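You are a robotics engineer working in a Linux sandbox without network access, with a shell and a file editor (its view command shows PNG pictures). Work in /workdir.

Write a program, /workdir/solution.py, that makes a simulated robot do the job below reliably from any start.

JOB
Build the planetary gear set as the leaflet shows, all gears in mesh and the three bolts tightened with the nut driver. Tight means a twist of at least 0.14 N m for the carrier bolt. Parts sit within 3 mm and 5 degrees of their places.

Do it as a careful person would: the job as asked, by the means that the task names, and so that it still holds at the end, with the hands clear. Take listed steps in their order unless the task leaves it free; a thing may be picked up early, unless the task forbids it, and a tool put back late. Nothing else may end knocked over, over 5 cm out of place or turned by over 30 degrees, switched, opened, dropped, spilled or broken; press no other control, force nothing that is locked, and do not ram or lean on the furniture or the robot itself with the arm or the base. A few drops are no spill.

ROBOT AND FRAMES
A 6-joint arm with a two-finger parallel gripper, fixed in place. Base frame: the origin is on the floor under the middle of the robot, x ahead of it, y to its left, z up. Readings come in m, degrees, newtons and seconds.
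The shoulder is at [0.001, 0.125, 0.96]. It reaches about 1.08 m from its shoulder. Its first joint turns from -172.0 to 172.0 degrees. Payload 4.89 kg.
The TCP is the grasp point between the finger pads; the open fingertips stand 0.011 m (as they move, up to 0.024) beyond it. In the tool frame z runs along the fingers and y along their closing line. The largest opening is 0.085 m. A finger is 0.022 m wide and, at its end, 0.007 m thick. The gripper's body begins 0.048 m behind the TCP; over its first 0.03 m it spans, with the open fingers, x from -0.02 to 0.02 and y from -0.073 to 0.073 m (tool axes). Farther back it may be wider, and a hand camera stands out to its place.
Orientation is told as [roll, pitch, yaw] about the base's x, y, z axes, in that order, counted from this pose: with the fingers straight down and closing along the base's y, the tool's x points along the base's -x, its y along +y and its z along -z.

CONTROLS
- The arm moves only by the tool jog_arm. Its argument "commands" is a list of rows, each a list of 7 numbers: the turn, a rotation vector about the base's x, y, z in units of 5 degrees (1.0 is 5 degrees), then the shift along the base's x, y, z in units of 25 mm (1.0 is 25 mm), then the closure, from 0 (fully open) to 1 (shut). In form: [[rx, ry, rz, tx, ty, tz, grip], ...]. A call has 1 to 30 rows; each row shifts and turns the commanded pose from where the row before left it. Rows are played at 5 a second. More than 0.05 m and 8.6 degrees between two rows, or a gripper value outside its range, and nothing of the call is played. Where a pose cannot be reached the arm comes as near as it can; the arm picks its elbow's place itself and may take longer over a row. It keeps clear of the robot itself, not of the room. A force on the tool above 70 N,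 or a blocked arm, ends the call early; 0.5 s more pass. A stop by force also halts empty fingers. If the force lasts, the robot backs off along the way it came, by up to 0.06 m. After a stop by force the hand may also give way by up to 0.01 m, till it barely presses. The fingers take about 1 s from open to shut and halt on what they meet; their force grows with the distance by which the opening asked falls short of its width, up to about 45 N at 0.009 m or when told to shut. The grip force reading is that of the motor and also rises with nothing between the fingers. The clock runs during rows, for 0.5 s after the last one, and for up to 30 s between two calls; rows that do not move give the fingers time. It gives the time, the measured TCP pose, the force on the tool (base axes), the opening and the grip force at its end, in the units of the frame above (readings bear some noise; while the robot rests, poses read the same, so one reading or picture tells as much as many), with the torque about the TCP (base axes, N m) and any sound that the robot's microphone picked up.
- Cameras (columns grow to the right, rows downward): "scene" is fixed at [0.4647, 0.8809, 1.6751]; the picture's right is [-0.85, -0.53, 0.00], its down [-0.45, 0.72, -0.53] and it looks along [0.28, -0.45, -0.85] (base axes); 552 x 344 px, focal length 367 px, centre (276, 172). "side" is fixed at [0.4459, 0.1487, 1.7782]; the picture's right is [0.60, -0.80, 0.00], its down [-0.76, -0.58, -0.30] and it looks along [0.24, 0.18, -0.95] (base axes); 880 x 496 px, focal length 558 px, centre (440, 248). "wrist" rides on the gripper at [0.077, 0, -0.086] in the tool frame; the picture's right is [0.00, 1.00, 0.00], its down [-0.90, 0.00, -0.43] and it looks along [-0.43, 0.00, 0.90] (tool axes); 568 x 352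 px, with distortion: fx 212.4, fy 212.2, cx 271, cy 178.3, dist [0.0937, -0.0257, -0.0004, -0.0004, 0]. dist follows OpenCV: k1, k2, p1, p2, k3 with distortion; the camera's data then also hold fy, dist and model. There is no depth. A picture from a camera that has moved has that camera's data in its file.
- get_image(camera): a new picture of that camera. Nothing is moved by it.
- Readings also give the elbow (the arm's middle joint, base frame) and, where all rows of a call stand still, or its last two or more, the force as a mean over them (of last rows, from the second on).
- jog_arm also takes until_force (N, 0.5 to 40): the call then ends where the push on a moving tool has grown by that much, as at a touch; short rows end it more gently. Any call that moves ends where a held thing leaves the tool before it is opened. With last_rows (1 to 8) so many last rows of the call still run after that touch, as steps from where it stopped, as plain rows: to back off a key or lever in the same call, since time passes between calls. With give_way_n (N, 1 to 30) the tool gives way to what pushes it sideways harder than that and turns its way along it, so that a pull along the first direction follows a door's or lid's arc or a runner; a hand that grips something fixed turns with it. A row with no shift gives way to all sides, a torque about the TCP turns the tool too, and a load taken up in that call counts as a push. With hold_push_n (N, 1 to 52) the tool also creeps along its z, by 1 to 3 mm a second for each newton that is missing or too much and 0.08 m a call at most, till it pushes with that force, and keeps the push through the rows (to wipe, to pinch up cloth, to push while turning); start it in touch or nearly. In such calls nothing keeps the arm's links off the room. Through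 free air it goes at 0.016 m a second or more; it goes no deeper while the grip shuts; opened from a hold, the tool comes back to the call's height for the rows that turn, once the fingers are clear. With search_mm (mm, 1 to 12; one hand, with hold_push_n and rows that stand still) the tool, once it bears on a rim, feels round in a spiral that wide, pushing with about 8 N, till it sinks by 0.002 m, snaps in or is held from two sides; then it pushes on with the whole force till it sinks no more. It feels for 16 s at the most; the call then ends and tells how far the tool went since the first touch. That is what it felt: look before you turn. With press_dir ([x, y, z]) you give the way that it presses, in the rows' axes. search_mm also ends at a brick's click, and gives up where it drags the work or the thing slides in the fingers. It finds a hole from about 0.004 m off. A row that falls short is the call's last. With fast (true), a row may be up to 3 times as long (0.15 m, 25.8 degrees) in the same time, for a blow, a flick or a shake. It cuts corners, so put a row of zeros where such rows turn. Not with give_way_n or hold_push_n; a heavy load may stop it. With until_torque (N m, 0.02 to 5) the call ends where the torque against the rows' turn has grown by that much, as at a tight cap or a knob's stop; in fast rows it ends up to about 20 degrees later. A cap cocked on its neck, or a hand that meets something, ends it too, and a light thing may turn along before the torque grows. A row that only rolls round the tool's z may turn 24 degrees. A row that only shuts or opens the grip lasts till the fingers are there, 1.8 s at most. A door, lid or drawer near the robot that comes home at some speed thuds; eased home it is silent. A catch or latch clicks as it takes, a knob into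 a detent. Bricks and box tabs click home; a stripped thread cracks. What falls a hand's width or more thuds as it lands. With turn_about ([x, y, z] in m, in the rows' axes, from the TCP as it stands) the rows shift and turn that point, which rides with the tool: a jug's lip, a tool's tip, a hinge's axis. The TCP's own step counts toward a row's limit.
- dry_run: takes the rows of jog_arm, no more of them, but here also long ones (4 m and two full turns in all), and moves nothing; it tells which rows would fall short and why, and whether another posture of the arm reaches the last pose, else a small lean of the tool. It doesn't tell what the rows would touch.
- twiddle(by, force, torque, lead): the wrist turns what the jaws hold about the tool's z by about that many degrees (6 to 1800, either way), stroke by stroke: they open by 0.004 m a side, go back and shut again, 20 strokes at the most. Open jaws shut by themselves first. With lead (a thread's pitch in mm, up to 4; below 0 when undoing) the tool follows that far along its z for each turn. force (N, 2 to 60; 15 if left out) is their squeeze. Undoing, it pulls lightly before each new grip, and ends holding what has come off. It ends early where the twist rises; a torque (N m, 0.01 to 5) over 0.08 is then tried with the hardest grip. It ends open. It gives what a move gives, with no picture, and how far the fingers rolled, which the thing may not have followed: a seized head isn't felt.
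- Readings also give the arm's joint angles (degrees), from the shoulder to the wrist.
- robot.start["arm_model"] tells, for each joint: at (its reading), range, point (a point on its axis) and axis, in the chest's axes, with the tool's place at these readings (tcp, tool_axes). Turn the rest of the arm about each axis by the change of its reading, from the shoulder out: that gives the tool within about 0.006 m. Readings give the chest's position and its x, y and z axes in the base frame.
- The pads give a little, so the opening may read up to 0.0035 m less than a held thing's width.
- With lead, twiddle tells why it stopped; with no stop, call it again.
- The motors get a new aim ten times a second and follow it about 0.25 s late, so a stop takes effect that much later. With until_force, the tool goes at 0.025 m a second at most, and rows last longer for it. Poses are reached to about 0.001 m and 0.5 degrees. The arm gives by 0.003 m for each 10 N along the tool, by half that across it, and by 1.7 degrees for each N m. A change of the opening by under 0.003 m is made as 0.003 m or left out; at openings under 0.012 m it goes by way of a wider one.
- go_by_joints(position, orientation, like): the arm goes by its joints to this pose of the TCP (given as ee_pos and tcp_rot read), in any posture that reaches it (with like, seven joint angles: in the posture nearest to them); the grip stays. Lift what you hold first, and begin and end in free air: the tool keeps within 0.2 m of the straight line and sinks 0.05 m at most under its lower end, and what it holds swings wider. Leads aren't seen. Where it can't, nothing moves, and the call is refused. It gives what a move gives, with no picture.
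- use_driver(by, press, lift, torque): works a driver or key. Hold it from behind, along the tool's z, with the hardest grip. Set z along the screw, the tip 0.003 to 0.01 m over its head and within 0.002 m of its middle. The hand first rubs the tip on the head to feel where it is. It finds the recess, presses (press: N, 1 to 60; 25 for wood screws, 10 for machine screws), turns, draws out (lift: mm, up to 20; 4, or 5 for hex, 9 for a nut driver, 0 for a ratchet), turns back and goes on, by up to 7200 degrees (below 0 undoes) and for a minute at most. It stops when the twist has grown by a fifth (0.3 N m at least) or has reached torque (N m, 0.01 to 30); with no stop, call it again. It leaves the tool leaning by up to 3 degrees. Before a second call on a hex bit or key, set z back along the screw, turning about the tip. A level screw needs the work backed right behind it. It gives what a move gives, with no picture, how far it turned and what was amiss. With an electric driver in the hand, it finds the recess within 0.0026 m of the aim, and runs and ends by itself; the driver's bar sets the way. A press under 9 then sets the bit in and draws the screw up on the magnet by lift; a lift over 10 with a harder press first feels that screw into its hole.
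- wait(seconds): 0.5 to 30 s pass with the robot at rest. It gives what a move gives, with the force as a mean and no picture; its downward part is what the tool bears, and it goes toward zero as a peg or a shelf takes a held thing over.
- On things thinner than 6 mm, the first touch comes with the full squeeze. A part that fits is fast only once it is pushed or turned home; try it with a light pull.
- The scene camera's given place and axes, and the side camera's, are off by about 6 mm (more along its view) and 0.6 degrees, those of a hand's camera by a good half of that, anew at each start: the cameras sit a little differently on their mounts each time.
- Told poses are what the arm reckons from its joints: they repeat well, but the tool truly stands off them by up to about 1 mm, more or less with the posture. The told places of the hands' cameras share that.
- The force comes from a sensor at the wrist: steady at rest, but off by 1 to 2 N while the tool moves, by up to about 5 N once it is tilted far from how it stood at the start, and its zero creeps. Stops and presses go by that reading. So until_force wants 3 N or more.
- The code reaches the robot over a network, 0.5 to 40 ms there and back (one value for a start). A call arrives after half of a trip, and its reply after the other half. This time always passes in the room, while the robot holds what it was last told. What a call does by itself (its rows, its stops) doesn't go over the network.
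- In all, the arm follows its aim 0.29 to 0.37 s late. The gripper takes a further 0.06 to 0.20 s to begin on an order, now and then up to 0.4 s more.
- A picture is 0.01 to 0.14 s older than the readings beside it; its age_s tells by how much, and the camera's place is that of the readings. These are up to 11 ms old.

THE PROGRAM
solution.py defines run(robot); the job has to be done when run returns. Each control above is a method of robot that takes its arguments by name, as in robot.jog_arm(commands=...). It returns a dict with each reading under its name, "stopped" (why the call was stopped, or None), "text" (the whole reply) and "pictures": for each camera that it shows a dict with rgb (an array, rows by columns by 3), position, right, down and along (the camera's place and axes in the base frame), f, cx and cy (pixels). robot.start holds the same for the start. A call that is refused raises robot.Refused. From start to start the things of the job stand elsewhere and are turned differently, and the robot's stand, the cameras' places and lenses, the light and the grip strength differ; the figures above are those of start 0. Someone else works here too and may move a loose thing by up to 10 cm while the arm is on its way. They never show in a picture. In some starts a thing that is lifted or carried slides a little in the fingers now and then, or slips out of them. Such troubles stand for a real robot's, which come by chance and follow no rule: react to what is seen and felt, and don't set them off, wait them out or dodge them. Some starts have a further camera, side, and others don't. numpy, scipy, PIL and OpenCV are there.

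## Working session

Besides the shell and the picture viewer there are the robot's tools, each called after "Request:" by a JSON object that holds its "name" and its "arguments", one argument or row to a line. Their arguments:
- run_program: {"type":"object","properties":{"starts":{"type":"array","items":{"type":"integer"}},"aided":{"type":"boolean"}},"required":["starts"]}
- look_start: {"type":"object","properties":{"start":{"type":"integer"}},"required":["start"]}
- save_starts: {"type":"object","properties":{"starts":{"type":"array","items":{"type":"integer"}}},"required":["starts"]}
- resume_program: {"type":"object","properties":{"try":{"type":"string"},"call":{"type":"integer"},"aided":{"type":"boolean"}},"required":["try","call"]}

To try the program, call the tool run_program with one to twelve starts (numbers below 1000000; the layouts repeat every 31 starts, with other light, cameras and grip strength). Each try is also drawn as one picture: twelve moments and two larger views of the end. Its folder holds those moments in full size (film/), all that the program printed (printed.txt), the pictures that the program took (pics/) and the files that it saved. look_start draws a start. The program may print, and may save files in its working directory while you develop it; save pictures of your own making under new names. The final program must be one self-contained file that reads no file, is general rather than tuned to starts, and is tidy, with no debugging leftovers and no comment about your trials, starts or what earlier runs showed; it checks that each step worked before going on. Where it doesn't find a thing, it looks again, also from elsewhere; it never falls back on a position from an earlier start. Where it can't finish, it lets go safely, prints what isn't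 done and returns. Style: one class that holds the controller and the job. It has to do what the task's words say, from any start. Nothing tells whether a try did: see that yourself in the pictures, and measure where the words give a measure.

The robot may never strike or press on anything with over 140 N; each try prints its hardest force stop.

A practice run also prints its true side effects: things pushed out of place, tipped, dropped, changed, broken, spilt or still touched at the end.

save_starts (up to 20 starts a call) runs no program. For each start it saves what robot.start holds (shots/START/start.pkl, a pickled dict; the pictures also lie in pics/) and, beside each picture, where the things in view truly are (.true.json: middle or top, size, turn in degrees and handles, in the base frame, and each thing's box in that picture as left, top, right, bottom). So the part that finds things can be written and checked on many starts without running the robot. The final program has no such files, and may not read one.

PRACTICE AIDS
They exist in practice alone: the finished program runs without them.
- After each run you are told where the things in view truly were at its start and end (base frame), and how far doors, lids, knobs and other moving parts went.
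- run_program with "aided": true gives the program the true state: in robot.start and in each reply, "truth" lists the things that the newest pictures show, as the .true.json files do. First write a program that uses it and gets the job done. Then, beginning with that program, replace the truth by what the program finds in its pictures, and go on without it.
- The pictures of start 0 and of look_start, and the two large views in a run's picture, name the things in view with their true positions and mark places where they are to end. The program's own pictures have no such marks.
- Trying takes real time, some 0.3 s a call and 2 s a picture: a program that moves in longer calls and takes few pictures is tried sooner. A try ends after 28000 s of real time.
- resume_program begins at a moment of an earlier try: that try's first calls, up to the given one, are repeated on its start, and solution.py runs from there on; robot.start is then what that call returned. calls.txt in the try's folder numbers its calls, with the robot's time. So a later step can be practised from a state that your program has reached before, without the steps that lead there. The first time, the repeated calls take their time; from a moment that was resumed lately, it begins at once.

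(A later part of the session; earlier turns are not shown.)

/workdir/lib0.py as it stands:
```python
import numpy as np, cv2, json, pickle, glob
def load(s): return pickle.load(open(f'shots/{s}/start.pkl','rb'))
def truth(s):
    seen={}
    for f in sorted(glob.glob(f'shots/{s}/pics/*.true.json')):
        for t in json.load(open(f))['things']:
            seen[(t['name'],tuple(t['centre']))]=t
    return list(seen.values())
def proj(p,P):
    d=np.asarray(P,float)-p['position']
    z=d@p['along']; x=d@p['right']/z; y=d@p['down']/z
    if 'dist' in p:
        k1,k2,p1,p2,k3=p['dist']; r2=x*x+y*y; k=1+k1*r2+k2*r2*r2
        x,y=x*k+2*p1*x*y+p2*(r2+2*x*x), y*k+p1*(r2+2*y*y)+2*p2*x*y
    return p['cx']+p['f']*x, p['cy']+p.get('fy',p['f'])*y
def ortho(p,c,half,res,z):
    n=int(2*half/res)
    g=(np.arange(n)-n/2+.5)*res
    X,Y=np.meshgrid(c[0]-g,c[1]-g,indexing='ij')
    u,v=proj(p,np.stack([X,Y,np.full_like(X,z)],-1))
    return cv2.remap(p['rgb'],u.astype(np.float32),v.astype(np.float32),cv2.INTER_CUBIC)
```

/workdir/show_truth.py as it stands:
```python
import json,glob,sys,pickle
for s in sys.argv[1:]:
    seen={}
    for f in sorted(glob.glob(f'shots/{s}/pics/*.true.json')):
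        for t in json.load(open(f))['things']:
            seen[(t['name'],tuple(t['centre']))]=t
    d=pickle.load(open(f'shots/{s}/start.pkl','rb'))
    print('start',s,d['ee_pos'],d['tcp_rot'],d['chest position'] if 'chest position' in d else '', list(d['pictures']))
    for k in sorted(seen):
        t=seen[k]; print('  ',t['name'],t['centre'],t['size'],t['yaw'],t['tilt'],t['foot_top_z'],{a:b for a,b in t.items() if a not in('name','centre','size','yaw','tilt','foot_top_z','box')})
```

```bash
cd /workdir; cut -c1-150 runs/005_start0/printed.txt | grep -v '^chest\|^joints allow' | head -62; python3 -c "
import pickle,numpy as np
R=pickle.load(open('runs/005_start0/rec.pkl','rb'))
C=np.array([r[0] for r in R]); M=np.array([r[1] for r in R])
prev=None
for i in range(106):
    if prev is None or np.abs(M[i]-prev).max()>0.00015: print(i,((C[i]-C[0])*1e3).round(1),((M[i]-C[0])*1e3).round(1),R[i][2])
    prev=M[i]
e=(M-C)*1e3
print(e[106:136].mean(0),e[106:136].std(0),e[136:].mean(0),e[136:].std(0))
print(e[136:].round(1).T)
"
```

```text
jog 2  t 161.8 [0.6197, 0.1099, 0.7998] [0.0, 0.1, 0.0] F [-0.1, 0.3, 1.1] [-0.06, -0.03, 0.02] op 0.0851 0.2 None
jog 1  t 162.7 [0.6197, 0.1099, 0.7997] [0.0, 0.0, 0.0] F [-0.1, 0.3, 0.8] [-0.04, -0.03, 0.02] op 0.0851 0.0 None
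jog 1  t 164.0 [0.6198, 0.1099, 0.7997] [0.0, 0.0, 0.0] F [-0.1, 0.4, 0.7] [-0.04, -0.02, 0.03] op 0.0771 0.1 None
jog 1  t 165.1 [0.6197, 0.1099, 0.7997] [0.0, 0.0, 0.0] F [-0.4, 0.5, 0.9] [-0.07, -0.07, 0.02] op 0.0685 0.1 None
jog 1  t 166.4 [0.6197, 0.1099, 0.7997] [0.0, 0.0, 0.0] F [0.0, 0.2, 0.8] [-0.03, -0.02, 0.03] op 0.0592 0.1 None
jog 1  t 167.5 [0.6198, 0.1099, 0.7997] [0.0, 0.0, 0.0] F [-0.1, 0.3, 1.0] [-0.03, -0.03, 0.02] op 0.0512 0.0 None
jog 1  t 168.8 [0.6198, 0.1099, 0.7998] [0.0, 0.0, 0.0] F [-0.2, 0.3, 0.7] [-0.04, -0.03, 0.02] op 0.0424 0.1 None
jog 1  t 170.1 [0.6198, 0.1099, 0.7997] [0.0, 0.0, 0.0] F [-0.3, 0.5, 0.6] [-0.07, -0.05, 0.02] op 0.0344 0.1 None
jog 1  t 171.4 [0.6198, 0.1099, 0.7997] [0.0, 0.0, 0.0] F [-0.3, 0.5, 0.9] [-0.08, -0.06, 0.03] op 0.0253 0.0 None
jog 1  t 172.5 [0.6198, 0.1099, 0.7998] [0.0, 0.0, 0.0] F [0.0, 0.2, 0.9] [-0.02, -0.02, 0.03] op 0.0173 0.0 None
jog 1  t 173.6 [0.6198, 0.1099, 0.7997] [0.0, 0.0, 0.0] F [-0.2, 0.2, 0.6] [-0.03, -0.04, 0.02] op 0.0125 0.1 None
jog 1  t 175.2 [0.6197, 0.1099, 0.7997] [0.0, 0.0, 0.0] F [-0.2, 0.4, 1.1] [-0.05, -0.05, 0.02] op 0.0083 0.0 None
jog 1  t 176.7 [0.6197, 0.1099, 0.7997] [0.0, 0.0, 0.0] F [0.0, 0.2, 0.9] [-0.03, -0.01, 0.02] op 0.0032 0.1 None
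jog 1  t 178.3 [0.6198, 0.1099, 0.7997] [0.0, 0.0, 0.0] F [-0.3, 0.3, 0.7] [-0.05, -0.05, 0.03] op 0.0 35.5 None
jog 1  t 179.2 [0.6197, 0.1099, 0.7997] [0.0, 0.0, 0.0] F [-0.7, 0.1, 1.1] [-0.01, -0.11, 0.03] op 0.0 36.2 None
jog 12  t 182.2 [0.6005, 0.13, 0.7743] [0.1, 0.1, 90.0] F [-0.1, -0.5, 0.0] [0.06, -0.04, 0.04] op 0.0 36.2 None
jog 30 {'until_force': 4} t 185.4 [0.6007, 0.1301, 0.7638] [0.1, 0.1, 89.9] F [-0.1, 0.0, 1.1] [0.0, -0.05, 0.01] op 0.0 36.2 stopped in row 13: the f
: [0.275, 0.006, 1.3271]
stopped in row 13: the force on the tool changed by as much as was asked; the commanded pose now lies on the row's line, as far along as the tool got
jog 3  t 186.7 [0.6007, 0.1302, 0.7638] [0.1, 0.1, 89.9] F [-0.1, -0.2, 1.0] [0.02, -0.02, 0.01] op 0.0 36.5 None
jog 3  t 187.9 [0.6007, 0.1301, 0.7638] [0.1, 0.1, 89.9] F [-0.5, -0.5, 3.6] [0.07, 0.01, 0.02] op 0.0 36.1 None
jog 3  t 189.2 [0.6007, 0.1301, 0.7638] [0.0, 0.1, 89.9] F [-1.5, 0.1, 6.0] [-0.01, -0.03, 0.0] op 0.0 36.6 None
jog 3  t 190.5 [0.6007, 0.1301, 0.7638] [0.0, 0.1, 89.9] F [-2.2, -0.2, 8.7] [0.04, -0.02, 0.02] op 0.0 35.9 None
jog 1  t 191.4 [0.6005, 0.1302, 0.7708] [0.1, 0.1, 89.9] F [-0.4, 0.7, 0.1] [-0.11, -0.07, 0.01] op 0.0 35.8 None
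jog 1  t 192.7 [0.6005, 0.1302, 0.7708] [0.1, 0.1, 89.9] F [-0.2, 0.6, -0.4] [-0.1, -0.04, 0.01] op 0.0259 0.0 None
jog 1  t 193.6 [0.6006, 0.1301, 0.7749] [0.1, 0.1, 89.9] F [0.3, 0.1, 0.3] [-0.02, 0.03, 0.02] op 0.0259 0.1 None
jog 30 {'until_force': 4} t 196.8 [0.6005, 0.13, 0.7637] [0.1, 0.1, 89.9] F [0.2, 0.1, 0.9] [-0.03, 0.01, 0.02] op 0.0259 0.1 stopped in row 14: the f
: [0.2749, 0.006, 1.3271]
stopped in row 14: the force on the tool changed by as much as was asked; the commanded pose now lies on the row's line, as far along as the tool got
jog 3  t 198.1 [0.6006, 0.13, 0.7637] [0.1, 0.1, 89.9] F [0.2, 0.2, 0.4] [-0.05, 0.03, 0.02] op 0.0259 0.0 None
jog 3  t 199.4 [0.6006, 0.13, 0.7636] [0.0, 0.1, 89.9] F [-0.5, 0.1, 3.1] [-0.01, -0.02, 0.01] op 0.0259 0.0 None
jog 3  t 200.7 [0.6006, 0.13, 0.7636] [0.0, 0.1, 89.9] F [-1.1, -0.1, 5.6] [0.01, 0.02, 0.03] op 0.0259 0.1 None
jog 3  t 202.0 [0.6006, 0.13, 0.7636] [0.0, 0.1, 89.9] F [-1.7, 0.1, 8.1] [-0.04, 0.03, 0.01] op 0.0259 0.6 None
jog 1  t 202.8 [0.6005, 0.13, 0.7708] [0.1, 0.1, 89.9] F [0.1, -0.1, 0.5] [0.0, 0.01, 0.02] op 0.0259 0.0 None
jog 1  t 204.3 [0.6005, 0.13, 0.7709] [-0.3, -0.2, 89.9] F [0.0, 0.0, 0.7] [-0.02, -0.01, -0.01] op 0.0509 0.0 None
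jog 1  t 205.2 [0.5998, 0.1294, 0.7747] [0.1, 0.1, 90.4] F [0.2, 0.3, 0.0] [-0.05, 0.01, 0.01] op 0.0509 0.0 None
jog 30 {'until_force': 4} t 209.2 [0.5996, 0.1298, 0.7606] [0.0, 0.1, 90.4] F [0.4, 0.3, 1.2] [-0.05, 0.03, 0.02] op 0.0509 0.1 stopped in row 17: the
: [0.2771, 0.0049, 1.3262]
stopped in row 17: the force on the tool changed by as much as was asked; the commanded pose now lies on the row's line, as far along as the tool got
jog 3  t 210.5 [0.5996, 0.1298, 0.7606] [0.1, 0.1, 90.4] F [0.1, 0.2, 1.0] [-0.04, 0.0, 0.01] op 0.0509 0.0 None
jog 3  t 211.8 [0.5996, 0.1298, 0.7606] [0.0, 0.1, 90.4] F [-0.6, 0.0, 3.2] [-0.02, -0.07, 0.01] op 0.0509 0.1 None
jog 3  t 213.1 [0.5997, 0.1298, 0.7606] [0.0, 0.1, 90.4] F [-0.9, -0.1, 5.9] [0.01, -0.01, 0.04] op 0.0512 0.1 None
jog 3  t 214.4 [0.5997, 0.1298, 0.7605] [0.0, 0.1, 90.4] F [-1.1, -0.2, 8.4] [0.01, 0.05, 0.01] op 0.0512 1.4 None
jog 1  t 215.2 [0.5998, 0.1297, 0.7676] [0.1, 0.1, 90.4] F [-0.4, 0.0, 0.6] [-0.03, -0.06, 0.02] op 0.0509 0.1 None
jog 1  t 216.7 [0.5998, 0.1297, 0.7676] [0.1, 0.1, 90.4] F [-0.1, 0.1, 0.3] [-0.05, -0.02, 0.02] op 0.0848 0.0 None
jog 1  t 217.6 [0.6006, 0.1304, 0.7746] [0.1, 0.1, 89.9] F [-0.1, -0.1, 0.4] [0.02, -0.05, -0.01] op 0.0848 0.0 None
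jog 30 {'until_force': 4} t 223.6 [0.6007, 0.1302, 0.7509] [0.0, 0.1, 89.9] F [0.1, 0.1, 1.4] [-0.02, -0.06, 0.02] op 0.0851 0.2 stopped in row 28: th
: [0.2851, 0.0059, 1.3211]
stopped in row 28: the force on the tool changed by as much as was asked; the commanded pose now lies on the row's line, as far along as the tool got
jog 3  t 224.9 [0.6007, 0.1302, 0.7509] [0.0, 0.1, 89.9] F [0.0, -0.5, 1.1] [0.06, -0.05, 0.02] op 0.0851 0.2 None
jog 3  t 226.2 [0.5998, 0.1303, 0.7509] [0.0, 0.1, 89.9] F [-1.7, -0.3, 3.7] [0.02, -0.16, 0.0] op 0.0851 1.6 None
jog 3  t 227.5 [0.5999, 0.1303, 0.7508] [0.0, 0.1, 89.9] F [-0.8, -0.1, 5.9] [-0.02, -0.07, -0.01] op 0.0851 1.2 None
jog 3  t 228.8 [0.5999, 0.1303, 0.7508] [0.0, 0.1, 89.9] F [-1.6, -0.4, 8.4] [0.03, -0.05, -0.01] op 0.0856 2.4 None
jog 1  t 229.7 [0.5997, 0.1303, 0.7574] [0.1, 0.1, 89.9] F [-0.4, -0.5, 0.2] [0.07, -0.03, 0.0] op 0.0848 0.1 None
{'stopped': None, 'text': 'would fall short: row 1 (row 1: joint 3 at its end (1 is at the shoulder); short by 0.122 m and 0.0 degrees; no clear postu
0 [0. 0. 0.] [-0.4  0.1  0.4] [0.1, 0.1, 0.0]
7 [0.7 0.  0. ] [0.4 0.9 0.4] [0.0, 0.0, 0.0]
11 [1.1 0.  0. ] [0.6 0.1 0.4] [0.0, 0.0, 0.0]
20 [2. 0. 0.] [1.6 0.7 0.6] [0.0, 0.0, 0.0]
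23 [2.3 0.  0. ] [ 1.9 -0.3  0.4] [0.0, 0.0, 0.0]
31 [3.1 0.  0. ] [3.1 0.4 0.3] [0.0, 0.0, 0.0]
44 [4.  0.4 0. ] [3.8 0.9 0.4] [0.0, 0.0, 0.0]
45 [4.  0.5 0. ] [3.6 0.8 0.5] [0.0, 0.0, 0.0]
54 [4.  1.4 0. ] [3.  1.6 0.5] [0.0, 0.0, 0.0]
59 [4.  1.9 0. ] [3.8 2.  0.5] [0.0, 0.0, 0.0]
65 [4.  2.5 0. ] [3.4 2.7 0.5] [0.0, 0.0, 0.0]
74 [4.  3.4 0. ] [2.9 3.5 0.5] [0.0, 0.0, 0.0]
77 [4.  3.7 0. ] [3.6 3.8 0.3] [0.0, 0.0, 0.0]
88 [4.  4.  0.8] [3.5 4.  1.4] [0.0, 0.0, 0.0]
98 [4.  4.  1.8] [3.5 3.8 2.3] [0.0, 0.0, 0.0]
[-0.60367393  0.14329236  0.16928347] [0.2723601  0.277839   0.27064279] [-0.35400693  0.17880124  0.17080326] [0.32118175 0.26161895 0.2500366 ]
[[-0.3 -0.5 -0.1 -0.7 -0.8 -0.5  0.1  0.  -1.  -0.9  0.1 -0.3 -0.8 -0.7
  -0.4 -0.3 -0.3  0.1  0.1 -0.6 -0.7 -0.3 -0.4 -0.4 -0.1 -0.3 -0.4 -0.2
   0.3 -0.2]
 [ 0.   0.7  0.2 -0.2  0.1  0.1  0.4  0.4  0.3 -0.  -0.2  0.5 -0.1  0.1
  -0.   0.   0.2  0.1  0.9  0.1  0.3  0.1  0.  -0.2 -0.1  0.3  0.5  0.5
  -0.   0.2]
 [-0.   0.2  0.8  0.2 -0.2  0.3  0.3 -0.2  0.2  0.1  0.2  0.3  0.4  0.5
  -0.4  0.3 -0.2  0.3  0.3 -0.1  0.4  0.3  0.4 -0.2 -0.1  0.3  0.1  0.1
   0.1  0.5]]
```

```bash
cd /workdir; cat > dev/base1.py <<'E'
import numpy as np, pickle, time, os, sys, cv2
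from scipy.spatial.transform import Rotation as Rot
DOWN=np.diag([-1.,1,-1])
def ori(yaw,pitch=0,roll=0): return Rot.from_euler('xyz',[roll,pitch,yaw],degrees=True).as_matrix()@DOWN
def wrap(a,per=360): return (a+per/2)%per-per/2
def unit(a): return np.array([np.cos(np.radians(a)),np.sin(np.radians(a)),0])
LOG=open('log.txt','w')
def log(*a): print(*a,file=LOG,flush=True)
class B:
    def __init__(s,robot):
        s.r=robot; s.last=robot.start; s.grip=0.; s.shots=[]
        s.aim=np.array(s.last['ee_pos']); r,p,y=s.last['tcp_rot']; s.ang=np.array([y,p,r],float)
        s.axis=np.array([0.06,0,0.96])
    def show(s,tag):
        l=s.last
        log(tag,'t',l['time'],l['ee_pos'],l['tcp_rot'],'F',l['contact_force'],l['moment'],'op',l['opening'],l['grasp_force'],(l['stopped'] or '')[:150], l.get('sound',''))
    def jog(s,rows,**k):
        s.last=s.r.jog_arm(commands=[[float(x) for x in r] for r in rows],**k)
        s.show('jog %d %s'%(len(rows),k or ''))
        return s.last
    def sync(s):
        s.aim=np.array(s.last['ee_pos']); r,p,y=s.last['tcp_rot']; s.ang=np.array([s.ang[0]+wrap(y-s.ang[0]),p,r])
    def move(s,p=None,yaw=None,pitch=None,roll=None,step=0.04,turn=8,rest=0,**k):
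        p=s.aim if p is None else np.array(p,float)
        e0=s.ang; e1=np.array([e0[i] if v is None else v for i,v in enumerate((yaw,pitch,roll))],float)
        d=p-s.aim; Rc=ori(*e0)
        n=int(max(1,np.ceil(np.linalg.norm(d)/step),np.ceil(np.linalg.norm(e1-e0)/turn)))
        rows=[]
        for i in range(n):
            R=ori(*(e0+(e1-e0)*(i+1)/n)); rv=Rot.from_matrix(R@Rc.T).as_rotvec(degrees=True); Rc=R
            rows.append(list(rv/5)+list(d/n/0.025)+[s.grip])
        rows+=[[0]*6+[s.grip]]*rest
        s.aim=p.copy(); s.ang=e1
        while rows:
            l=s.jog(rows[:30],**k); rows=rows[30:]
            if l['stopped'] or 'out of reach' in l['text']:
                if 'until_force' in k and l['stopped']: s.aim[2]=l['ee_pos'][2]
                else: s.sync(); log('SHORT',l['text'].split('elbow')[1][:300])
                return False
        return True
    def fingers(s,w):
        s.grip=float(np.clip(1-w/0.085,0,1)); s.jog([[0]*6+[s.grip]])
    def pic(s,name,cam='wrist'):
        l=s.r.get_image(camera=cam)
        s.shots.append((name,l['pictures'][cam],s.last,l.get('truth')))
        return l
    def save(s):
        pickle.dump(s.shots,open('log.pkl','wb'))
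E
cat dev/base1.py > solution.py; cat >> solution.py <<'E'
def run(robot):
    b=B(robot)
    T={}
    for t in robot.start['truth']: T.setdefault(t['name'],[]).append(t)
    def views(name,p,ztcp,yaws,pitches=(0,25)):
        az=np.degrees(np.arctan2(p[1],p[0]-.06))
        b.move([b.aim[0],b.aim[1],0.92],pitch=0); b.move([p[0],p[1],0.92],az)
        for pit in pitches:
            for y in yaws:
                R=ori(az+y,pit); q=np.array([p[0],p[1],ztcp])-unit(az+y)*(-0.02 if pit>0 else 0)
                if np.hypot(q[0]-.06,q[1])>0.9-0.2*np.sin(np.radians(pit))*np.cos(np.radians(y))-0.02*(pit>0): continue
                b.move(q,az+y,pit,rest=2); b.pic(name)
            yaws=yaws[::-1]
    views('carrier',T['planet carrier'][0]['centre'],0.80,(-120,-60,0,60,120))
    views('planet',T['planet gear'][0]['centre'],0.782,(-90,0,90))
    views('thrust',T['thrust bearing'][0]['centre'],0.778,(-90,0,90))
    views('ring',T['ring gear'][0]['centre'],0.82,(-30,30,90))
    views('plate',T['carrier plate'][0]['centre'],0.79,(-120,-60,0,60,120))
    views('washer',T['bronze thrust washer'][2]['centre'],0.79,(-120,0,120))
    views('bolt',T['carrier bolt'][0]['centre'],0.775,(-120,-60,0,60,120))
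    views('needle',min(T['needle bearing'],key=lambda t:np.hypot(*t['centre'][:2]))['centre'],0.78,(-90,0,90))
    p=np.array(T['sun gear'][0]['centre']); p[:2]*=0.97
    views('sun',p,0.815,(-60,0,60),(0,))
    b.move([b.aim[0],b.aim[1],0.92],pitch=0)
    for az in (50,30,10,-10):
        b.move(np.array([.06,0,1.0])+0.65*unit(az),az,15,rest=1); b.pic('survey')
    b.save()
E
```

```text
(no output)
```

Request:
{"name": "run_program", "arguments": {
  "starts": [18],
  "aided": true
}}

```text
start 18: the program ran to its end; ended at 242 s after 149 calls; force stops 0; side effects: none; picture: runs/006_start18/film.png
truly, at the start (base frame, m): planet carrier middle [0.58, 0.59, 0.757], turned 140.0 degrees; bronze thrust washer middle [0.245, 0.677, 0.759], turned -42.0 degrees; bronze thrust washer middle [0.28, 0.645, 0.759], turned -42.0 degrees; bronze thrust washer middle [0.316, 0.613, 0.759], turned -42.0 degrees; bronze thrust washer middle [0.351, 0.58, 0.759], turned -42.0 degrees; needle bearing middle [0.111, 0.698, 0.749], turned 2.0 degrees; planet gear middle [0.703, 0.162, 0.749], turned 18.0 degrees; needle bearing middle [0.429, 0.796, 0.749], turned 56.0 degrees; planet gear middle [0.349, 0.455, 0.749], turned -17.0 degrees; needle bearing middle [0.452, 0.685, 0.749], turned 105.0 degrees; planet gear middle [0.572, 0.265, 0.749], turned -152.0 degrees; sun gear middle [0.271, 0.896, 0.768], turned -150.0 degrees; ring gear middle [0.691, 0.447, 0.756], turned -56.0 degrees; carrier plate middle [0.351, 0.733, 0.75], turned -41.0 degrees; thrust bearing middle [0.54, 0.378, 0.745], turned -40.0 degrees; carrier bolt middle [0.432, 0.517, 0.747], turned 38.0 degrees
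truly, at the end (base frame, m): planet carrier middle [0.58, 0.59, 0.757], turned 140.0 degrees; bronze thrust washer middle [0.245, 0.677, 0.759], turned -42.0 degrees; bronze thrust washer middle [0.28, 0.645, 0.759], turned -42.0 degrees; bronze thrust washer middle [0.316, 0.613, 0.759], turned -42.0 degrees; bronze thrust washer middle [0.351, 0.58, 0.759], turned -42.0 degrees; needle bearing middle [0.111, 0.698, 0.749], turned 2.0 degrees; planet gear middle [0.703, 0.162, 0.749], turned 18.0 degrees; needle bearing middle [0.429, 0.796, 0.749], turned 56.0 degrees; planet gear middle [0.349, 0.455, 0.749], turned -17.0 degrees; needle bearing middle [0.452, 0.685, 0.749], turned 105.0 degrees; planet gear middle [0.572, 0.265, 0.749], turned -152.0 degrees; sun gear middle [0.271, 0.896, 0.768], turned -150.0 degrees; ring gear middle [0.691, 0.447, 0.756], turned -56.0 degrees; carrier plate middle [0.332, 0.756, 0.75], turned -41.0 degrees; thrust bearing middle [0.54, 0.378, 0.745], turned -40.0 degrees; carrier bolt middle [0.432, 0.517, 0.747], turned 38.0 degrees
```

Request:
{"name": "save_starts", "arguments": {
  "starts": [31,35,62,66]
}}

```text
shots/31: start.pkl, pics/000_scene.true.json, pics/000_wrist.true.json, pics/000_side.true.json
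shots/35: start.pkl, pics/000_scene.true.json, pics/000_wrist.true.json, pics/000_side.true.json
shots/62: start.pkl, pics/000_scene.true.json, pics/000_wrist.true.json, pics/000_side.true.json
shots/66: start.pkl, pics/000_scene.true.json, pics/000_wrist.true.json, pics/000_side.true.json
```

```bash
cd /workdir; python3 show_truth.py 31 62 | cut -c1-90 | grep -v washer | head -30; python3 -c "
from lib0 import *
L=pickle.load(open('runs/006_start18/log.pkl','rb'))
prev=None
for i,(n,p,la,tr) in enumerate(L):
    c=[t['centre'] for t in tr if t['name']=='carrier plate']
    if c and c!=prev: print(i,n,la['time'],la['ee_pos'],c); prev=c
import collections; print(collections.Counter(l[0] for l in L))
print(max(np.abs(l[2]['contact_force']).max() for l in L))
"; grep -c SHORT runs/006_start18/log.txt; grep SHORT -A2 runs/006_start18/log.txt | head
```

```text
start 31 [0.6202, -0.006, 0.9931] [0.0, 0.0, 0.0] [0.0001, 0.0002, 0.96] ['scene', 'wrist'
   carrier bolt [0.712, 0.806, 0.747] [0.013, 0.013, 0.025] 50.0 90 [0.74, 0.753] {}
   carrier plate [0.873, 0.687, 0.75] [0.106, 0.106, 0.02] 52.0 0 [0.74, 0.76] {}
   needle bearing [0.572, 0.698, 0.749] [0.018, 0.018, 0.018] 82.0 0 [0.74, 0.758] {}
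   needle bearing [0.646, 0.334, 0.749] [0.018, 0.018, 0.018] 68.0 0 [0.74, 0.758] {}
   needle bearing [0.771, 0.722, 0.749] [0.018, 0.018, 0.018] 52.0 0 [0.74, 0.758] {}
   planet carrier [0.804, 0.344, 0.757] [0.144, 0.144, 0.035] -111.0 0 [0.74, 0.775] {}
   planet gear [0.546, 0.06, 0.749] [0.041, 0.042, 0.018] 40.0 0 [0.74, 0.758] {}
   planet gear [0.558, -0.008, 0.749] [0.041, 0.042, 0.018] -2.0 0 [0.74, 0.758] {}
   planet gear [0.682, 0.162, 0.749] [0.041, 0.042, 0.018] 177.0 0 [0.74, 0.758] {}
   ring gear [0.791, 0.108, 0.756] [0.136, 0.136, 0.033] -176.0 0 [0.74, 0.773] {}
   sun gear [0.612, 0.404, 0.768] [0.049, 0.049, 0.056] 177.0 0 [0.74, 0.796] {}
   thrust bearing [0.646, 0.236, 0.745] [0.042, 0.042, 0.01] -107.0 0 [0.74, 0.75] {}
start 62 [0.6183, 0.053, 1.0694] [0.1, 0.0, -0.1] [-0.0001, -0.0, 0.9599] ['scene', 'wrist
   carrier bolt [0.712, 0.806, 0.747] [0.013, 0.013, 0.025] 50.0 90 [0.74, 0.753] {}
   carrier plate [0.873, 0.687, 0.75] [0.106, 0.106, 0.02] 52.0 0 [0.74, 0.76] {}
   needle bearing [0.572, 0.698, 0.749] [0.018, 0.018, 0.018] 82.0 0 [0.74, 0.758] {}
   needle bearing [0.646, 0.334, 0.749] [0.018, 0.018, 0.018] 68.0 0 [0.74, 0.758] {}
   needle bearing [0.771, 0.722, 0.749] [0.018, 0.018, 0.018] 52.0 0 [0.74, 0.758] {}
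   planet carrier [0.804, 0.344, 0.757] [0.144, 0.144, 0.035] -111.0 0 [0.74, 0.775] {}
   planet gear [0.546, 0.06, 0.749] [0.041, 0.042, 0.018] 40.0 0 [0.74, 0.758] {}
   planet gear [0.558, -0.008, 0.749] [0.041, 0.042, 0.018] -2.0 0 [0.74, 0.758] {}
   planet gear [0.682, 0.162, 0.749] [0.041, 0.042, 0.018] 177.0 0 [0.74, 0.758] {}
   ring gear [0.791, 0.108, 0.756] [0.136, 0.136, 0.033] -176.0 0 [0.74, 0.773] {}
   sun gear [0.612, 0.404, 0.768] [0.049, 0.049, 0.056] 177.0 0 [0.74, 0.796] {}
   thrust bearing [0.646, 0.236, 0.745] [0.042, 0.042, 0.01] -107.0 0 [0.74, 0.75] {}
0 carrier 8.3 [0.5794, 0.5895, 0.7999] [[0.351, 0.733, 0.75]]
27 plate 109.6 [0.3487, 0.7335, 0.7902] [[0.332, 0.756, 0.75]]
Counter({'bolt': 10, 'carrier': 9, 'plate': 9, 'planet': 6, 'thrust': 6, 'ring': 6, 'washer': 6, 'needle': 6, 'survey': 4, 'sun': 3})
3.1
0
```

```bash
cd /workdir; python3 -c "
from lib0 import *
L=pickle.load(open('runs/006_start18/log.pkl','rb'))
def crop(i,name,half,k=0):
    n,p,la,tr=L[i]
    cs=[t['centre'] for t in tr if t['name']==name]
    c=min(cs,key=lambda c:np.linalg.norm(np.array(c)-la['ee_pos']))
    u,v=proj(p,c); 
    M=np.array([[half/200,0,u-half],[0,half/200,v-half]])
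    a=cv2.warpAffine(p['rgb'][:,:,::-1],M,(400,400),flags=cv2.INTER_CUBIC|cv2.WARP_INVERSE_MAP)
    return (255*(a/255.)**0.8).astype(np.uint8)
idx=lambda n:[i for i,l in enumerate(L) if l[0]==n]
b=idx('bolt'); p=idx('plate'); w=idx('washer'); s=idx('sun')
rows=[[crop(i,'carrier bolt',30) for i in (b[0],b[1],b[3],b[6])],[crop(p[0],'carrier plate',100),crop(p[6],'carrier plate',100),crop(w[1],'bronze thrust washer',40),crop(s[1],'sun gear',60)]]
cv2.imwrite('/tmp/a.png',np.vstack([np.hstack(r) for r in rows]))
cv2.imwrite('/tmp/b.png',np.vstack([np.hstack([L[i][1]['rgb'][:,:,::-1] for i in idx('survey')[k:k+2]]) for k in (0,2)]))
"
```

```text
(no output)
```

View /tmp/a.png

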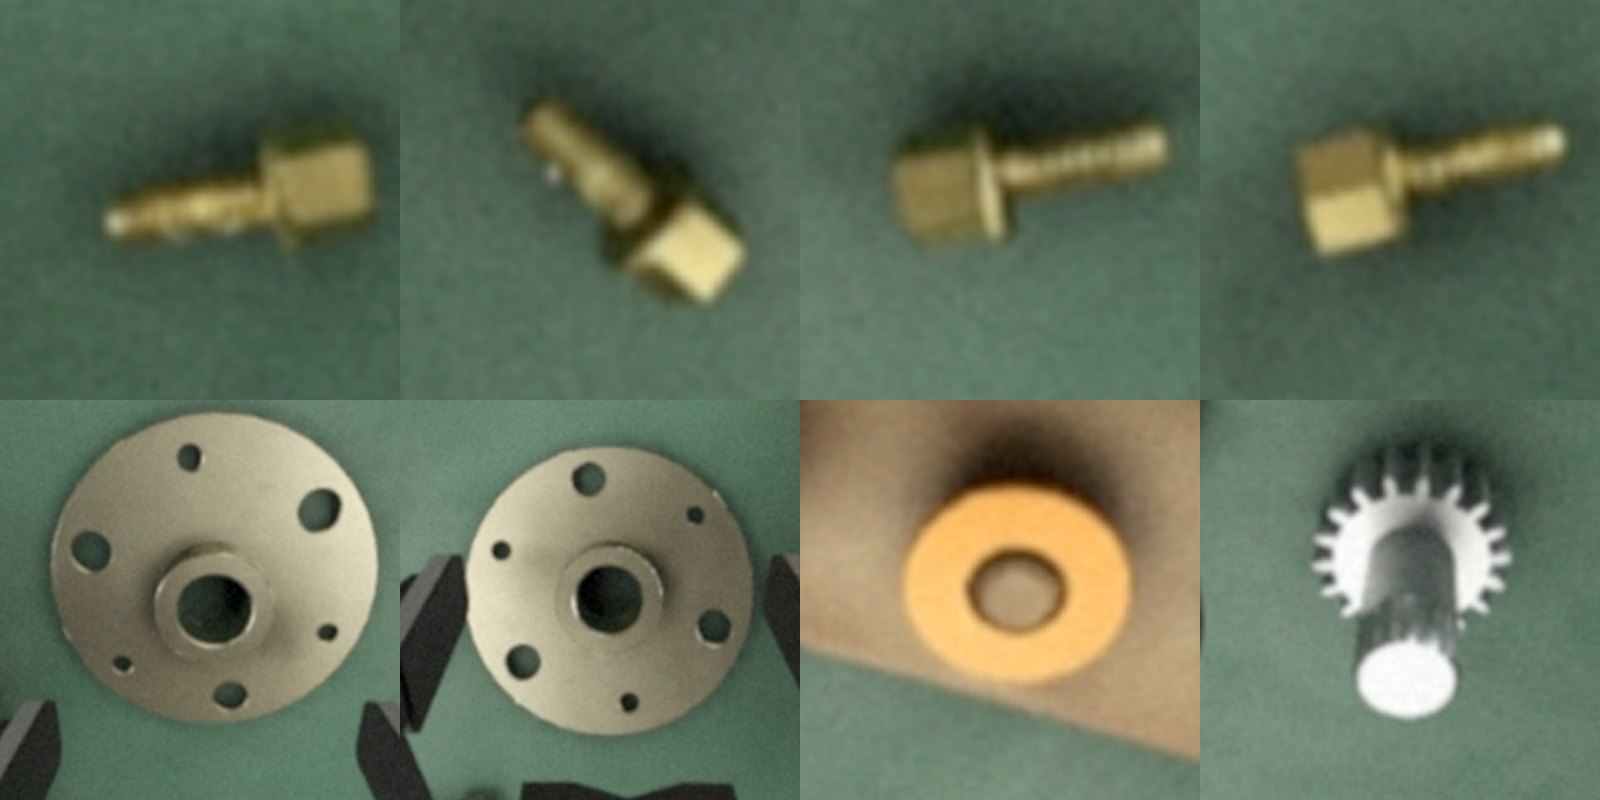

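View /tmp/b.png

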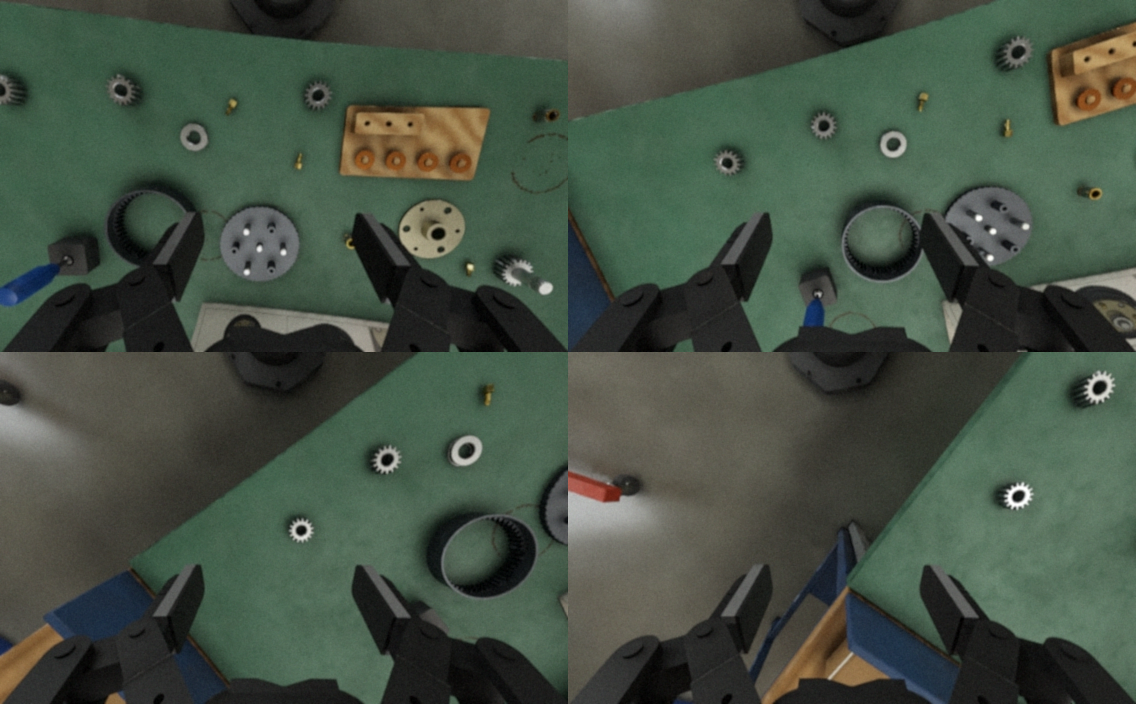

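```bash
cd /workdir; cat > dev/meas.py <<'E'
import numpy as np, cv2, pickle
from scipy.spatial.transform import Rotation as Rot
from scipy.optimize import least_squares
from scipy import ndimage as ndi
def cam(p,m):
    A=np.array([p['right'],p['down'],p['along']]); u,_,vt=np.linalg.svd(A); A=u@vt
    return p['position']+A.T@m[:3], Rot.from_rotvec(m[3:6]).as_matrix()@A
def proj(p,P,m=np.zeros(6)):
    o,A=cam(p,m); d=(P-o)@A.T
    x=d[...,0]/d[...,2]; y=d[...,1]/d[...,2]
    k1,k2,p1,p2,k3=p['dist']; r2=x*x+y*y; k=1+k1*r2+k2*r2*r2
    x,y=x*k+2*p1*x*y+p2*(r2+2*x*x), y*k+p1*(r2+2*y*y)+2*p2*x*y
    s=1+(m[6] if len(m)>6 else 0)
    return np.stack([p['cx']+s*p['f']*x, p['cy']+s*p['fy']*y],-1)
def circ(c,r,n=None):
    n=n or int(max(16,min(90,r*4000)))
    a=np.arange(n)*2*np.pi/n; N=np.stack([np.cos(a),np.sin(a),0*a],1)
    return np.asarray(c)+r*N, N
def edges(p,P,N,m,reach,sign):
    if 'img' not in p: p['img']=cv2.GaussianBlur(p['rgb'].astype(np.float32),(0,0),0.6)
    uv=proj(p,P,m); T=np.cross([0,0,1],N)
    t=proj(p,P+1e-4*T,m)-uv; n=np.stack([t[:,1],-t[:,0]],1); n/=np.linalg.norm(n,axis=1)[:,None]
    n*=np.sign(((proj(p,P+1e-4*N,m)-uv)*n).sum(1))[:,None]
    s=np.arange(-reach-1,reach+1.01,0.25)
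    q=uv[:,None]+s[None,:,None]*n[:,None]
    pr=np.stack([ndi.map_coordinates(p['img'][...,c],[q[...,1],q[...,0]],order=1,mode='nearest') for c in range(3)],-1)
    g=pr[:,8:]-pr[:,:-8] ; s=s[4:-4]
    mag=np.linalg.norm(g,axis=2)
    mag=np.where((sign[:,None]==0)|(np.sign(-g.sum(2))==sign[:,None]),mag,0)
    k=np.argmax(mag*np.exp(-.5*(s/reach)**2),1)
    i=np.arange(len(k))
    for _ in range(6):
        k=np.clip(k,1,len(s)-2); k=k+(mag[i,k+1]>mag[i,k])*1-(mag[i,k-1]>mag[i,k])*1
    ok=(k>0)&(k<len(s)-1); k=np.clip(k,1,len(s)-2)
    a,b,c=mag[i,k-1],mag[i,k],mag[i,k+1]
    off=s[k]+0.25*np.clip(0.5*(a-c)/np.minimum(a-2*b+c,-1e-6),-1,1)
    w=np.clip(b/40,0,1)*ok*(b>8)
    return uv+off[:,None]*n,n,w
def fit(pics,model,x0,m0,fitm,reaches=(6,4,3,2,2,1.5),names=None):
    x=np.r_[x0,m0] if fitm else np.array(x0,float); nx=len(x0)
    for reach in reaches:
        m=x[nx:] if fitm else m0
        obs=[]
        for p in pics:
            P,N,S,W=model(x[:nx],p); e,n,w=edges(p,P,N,m,reach,S); obs.append((e,n,w*W))
        def res(x):
            m=x[nx:] if fitm else m0
            r=[w*((proj(p,model(x[:nx],p)[0],m)-e)*n).sum(1) for p,(e,n,w) in zip(pics,obs)]
            return np.concatenate(r+[(x[:nx]-x0)*10]+([m[:3]*50,m[3:]*30] if fitm else []))
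        so=least_squares(res,x,loss='cauchy',f_scale=max(.3,reach/6),x_scale=1e-3,max_nfev=15); x=so.x
    print('rms',np.sqrt(np.median(so.fun[so.fun!=0]**2)))
    return (x[:nx],x[nx:]) if fitm else (x,m0)
def pack(circs):
    P,N,S,W=[],[],[],[]
    for c in circs:
        p,n=circ(c[0],c[1],c[3]); P.append(p); N.append(n); S.append(np.full(len(p),c[2])); W.append(c[4](p,n) if len(c)>4 else np.ones(len(p)))
    return np.vstack(P),np.vstack(N),np.concatenate(S),np.concatenate(W)
def rect(p,c,z,half,m,res=None,n=400):
    g=(np.arange(n)-n/2+.5)*2*half/n
    X,Y=np.meshgrid(c[0]+g,c[1]-g); uv=proj(p,np.stack([X,Y,X*0+z],-1),m).astype(np.float32)
    return cv2.remap(p['rgb'],uv[...,0],uv[...,1],cv2.INTER_CUBIC)[:,:,::-1]
def draw(p,P,m,half=None,n=500):
    uv=proj(p,P,m); c=(uv.min(0)+uv.max(0))/2; half=half or (uv.max(0)-uv.min(0)).max()*0.65
    k=n/2/half; M=np.array([[1/k,0,c[0]-half],[0,1/k,c[1]-half]])
    a=cv2.warpAffine(p['rgb'][:,:,::-1],M,(n,n),flags=cv2.INTER_CUBIC|cv2.WARP_INVERSE_MAP)
    a=(255*(a/255.)**0.8).astype(np.uint8)
    for q in (uv-c+half)*k: cv2.circle(a,tuple(np.round(q).astype(int)),1,(255,0,255),-1)
    return a
def U(a): return np.array([np.cos(a),np.sin(a),0])
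E
cat > /tmp/m1.py <<'E'
import sys; sys.path.insert(0,'/workdir/dev')
from meas import *
np.set_printoptions(precision=4,suppress=True,linewidth=200)
L=pickle.load(open('runs/006_start18/log.pkl','rb'))
G=lambda n:[l[1] for l in L if l[0]==n]
far=lambda p:(lambda P,N:((P-p['position'])*N).sum(1)>0)
near=lambda p:(lambda P,N:((P-p['position'])*N).sum(1)<0)
def plate(x,p):
    c=x[:3]; th=x[3]*20
    cs=[(c,x[4],0,90,far(p))]
    for k in range(3):
        cs.append((c+x[5]*U(th+k*2*np.pi/3),x[6],1*-1,16)); cs.append((c+x[7]*U(th+np.pi/3+k*2*np.pi/3),x[8],-1,12))
    cs.append((c+[0,0,x[9]],x[10],-1,30)); cs.append((c+[0,0,x[9]],x[11],0,30))
    return pack(cs)
best=None
for off in (0,60):
  x0=np.array([.332,.756,.744,np.radians(-41+off)/20,.053,.04125,.0058,.043,.003,.016,.0105,.016])
  x,m=fit(G('plate'),plate,x0,np.zeros(7),True,reaches=(10,8,6,4,3,2,2,1.5))
  print(x*1e3,np.degrees(x[3]*20),m[:3]*1e3,np.degrees(m[3:6]),m[6])
  cv2.imwrite(f'/tmp/p{off}.png',np.hstack([draw(p,plate(x,p)[0],m) for p in G('plate')[::3]]))
  pickle.dump(m,open(f'/tmp/m{off}.pkl','wb'))
cv2.imwrite('/tmp/a.png',np.vstack([cv2.imread('/tmp/p0.png'),cv2.imread('/tmp/p60.png')]))
E
python3 /tmp/m1.py
```

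```text
rms 0.2454324853365416
[331.8036 757.1364 745.4564 -35.5342  56.7766  44.4129   6.7956  45.295    3.6271  16.0626  12.2702  12.2702] -40.71919771272676 [ -3.6877   0.7346 -12.7823] [0.0473 0.0809 0.5127] -0.011245004303623298
rms 0.2482698495234481
[331.6993 757.2514 745.4738  16.8651  57.0593  45.5222   3.6267  44.6326   6.8314  16.1436  12.3353  12.3353] 19.32595613590259 [ -3.7317   0.6743 -13.8837] [0.0489 0.0744 0.5449] -0.009725711456939522
```

View /tmp/a.png

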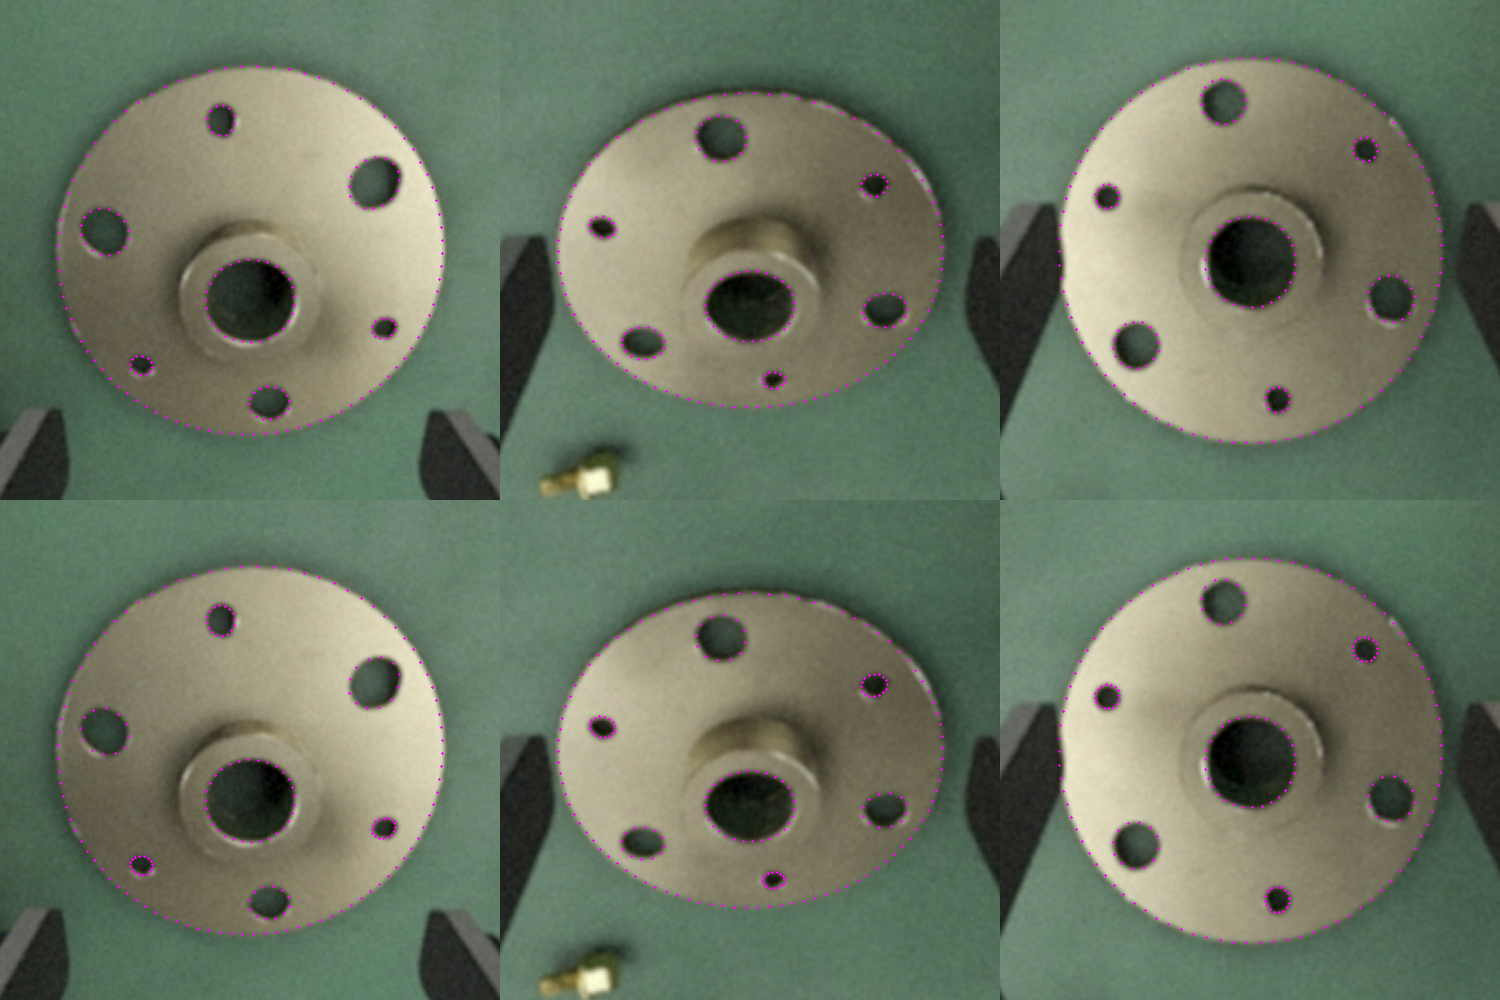

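```bash
cd /workdir; cat > /tmp/m2.py <<'E'
import sys; sys.path.insert(0,'/workdir/dev')
from meas import *
np.set_printoptions(precision=2,suppress=True,linewidth=200)
L=pickle.load(open('runs/006_start18/log.pkl','rb'))
G=lambda n:[l[1] for l in L if l[0]==n]
far=lambda p:(lambda P,N:((P-p['position'])*N).sum(1)>0)
near=lambda p:(lambda P,N:((P-p['position'])*N).sum(1)<0)
def plate(x,p):
    c=x[:3]; th=x[3]*20
    cs=[(c,.053,0,90,far(p))]
    for k in range(3):
        cs.append((c+x[5]*U(th+k*2*np.pi/3),x[6],1*-1,16)); cs.append((c+x[7]*U(th+np.pi/3+k*2*np.pi/3),x[8],-1,12))
    cs.append((c+[0,0,x[9]],x[10],-1,30))
    return pack(cs)
x0=np.array([.332,.757,.7455,np.radians(-41)/20,.053,.04125,.0063,.0425,.0034,.015,.0115])
for m0 in (np.array([-.0037,0,-.003,0,0,0.008,0]),np.array([-.0037,0,-.003,0,0,0.008])):
  x,m=fit(G('plate'),plate,x0,m0,True,reaches=(6,4,3,2,2,1.5))
  print('plate',x*1e3,np.degrees(x[3]*20),m[:3]*1e3,np.degrees(m[3:6]),m[6:]*100)
pickle.dump(m,open('/tmp/m18.pkl','wb'))
out=[]
def carrier(x,p):
    c=x[:2].tolist(); th=x[2]*20; c=np.array(c+[0])
    cs=[(c+[0,0,x[3]],x[4],0,16)]
    for k in range(3):
        cs.append((c+.04125*U(th+k*2*np.pi/3)+[0,0,x[5]],x[6],0,16,far(p))); cs.append((c+x[7]*U(th+np.pi/3+k*2*np.pi/3)+[0,0,x[8]],x[9],-1,12))
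        cs.append((c+x[7]*U(th+np.pi/3+k*2*np.pi/3)+[0,0,x[8]],x[12],0,16,far(p)))
    cs.append((c+[0,0,x[10]],x[11],0,90,far(p)))
    return pack(cs)
x,_=fit(G('carrier'),carrier,np.array([.58,.59,np.radians(140)/20,.768,.005,.775,.005,.042,.770,.0027,.748,.071,.006]),m,False,reaches=(4,3,2,2,1.5))
print('carrier',x*1e3,np.degrees(x[2]*20)); out+=[draw(p,carrier(x,p)[0],m) for p in G('carrier')[1::5]]
def two(x,p): return pack([(x[:3],x[3],0,40,far(p)),(x[:3],x[4],-1,30)])
for n,x0 in (('thrust',[.54,.378,.75,.021,.011]),('needle',[.111,.698,.758,.009,.006]),('washer',[.316,.613,.76,.015,.006]),('planet',[.703,.162,.758,.015,.009])):
    x,_=fit(G(n),two,np.array(x0),m,False,reaches=(4,3,2,2,1.5)); print(n,x*1e3); out.append(draw(G(n)[1],two(x,G(n)[1])[0],m))
cv2.imwrite('/tmp/a.png',np.vstack([np.hstack(out[:3]),np.hstack(out[3:6])]))
E
python3 /tmp/m2.py
```

```text
rms 0.2370976927004531
plate [332.96 755.54 745.17 -35.58  53.    41.44   6.34  42.26   3.38  14.96  11.46] -40.773511297372856 [-3.44  1.2  -2.21] [0.14 0.06 0.46] [-0.57]
rms 0.2388506269310249
plate [332.93 755.53 745.08 -35.52  53.    41.44   6.34  42.26   3.38  14.99  11.46] -40.70142009445348 [-3.52  1.07 -2.97] [0.18 0.04 0.53] []
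rms 0.3112329030475178
carrier [581.14 589.2  122.69 764.44   4.83 775.43   4.96  42.28 770.81   3.09 749.58  71.14   3.07] 140.59785973640084
rms 0.32817864316920736
thrust [540.97 376.88 749.42  21.17  11.43]
rms 0.18205691047563746
needle [111.94 697.34 758.96   8.79   6.42]
rms 0.17127107669079478
washer [316.89 612.07 760.55  14.94   7.12]
rms 0.30612281897235155
planet [702.76 160.39 757.92  15.88   9.25]
```

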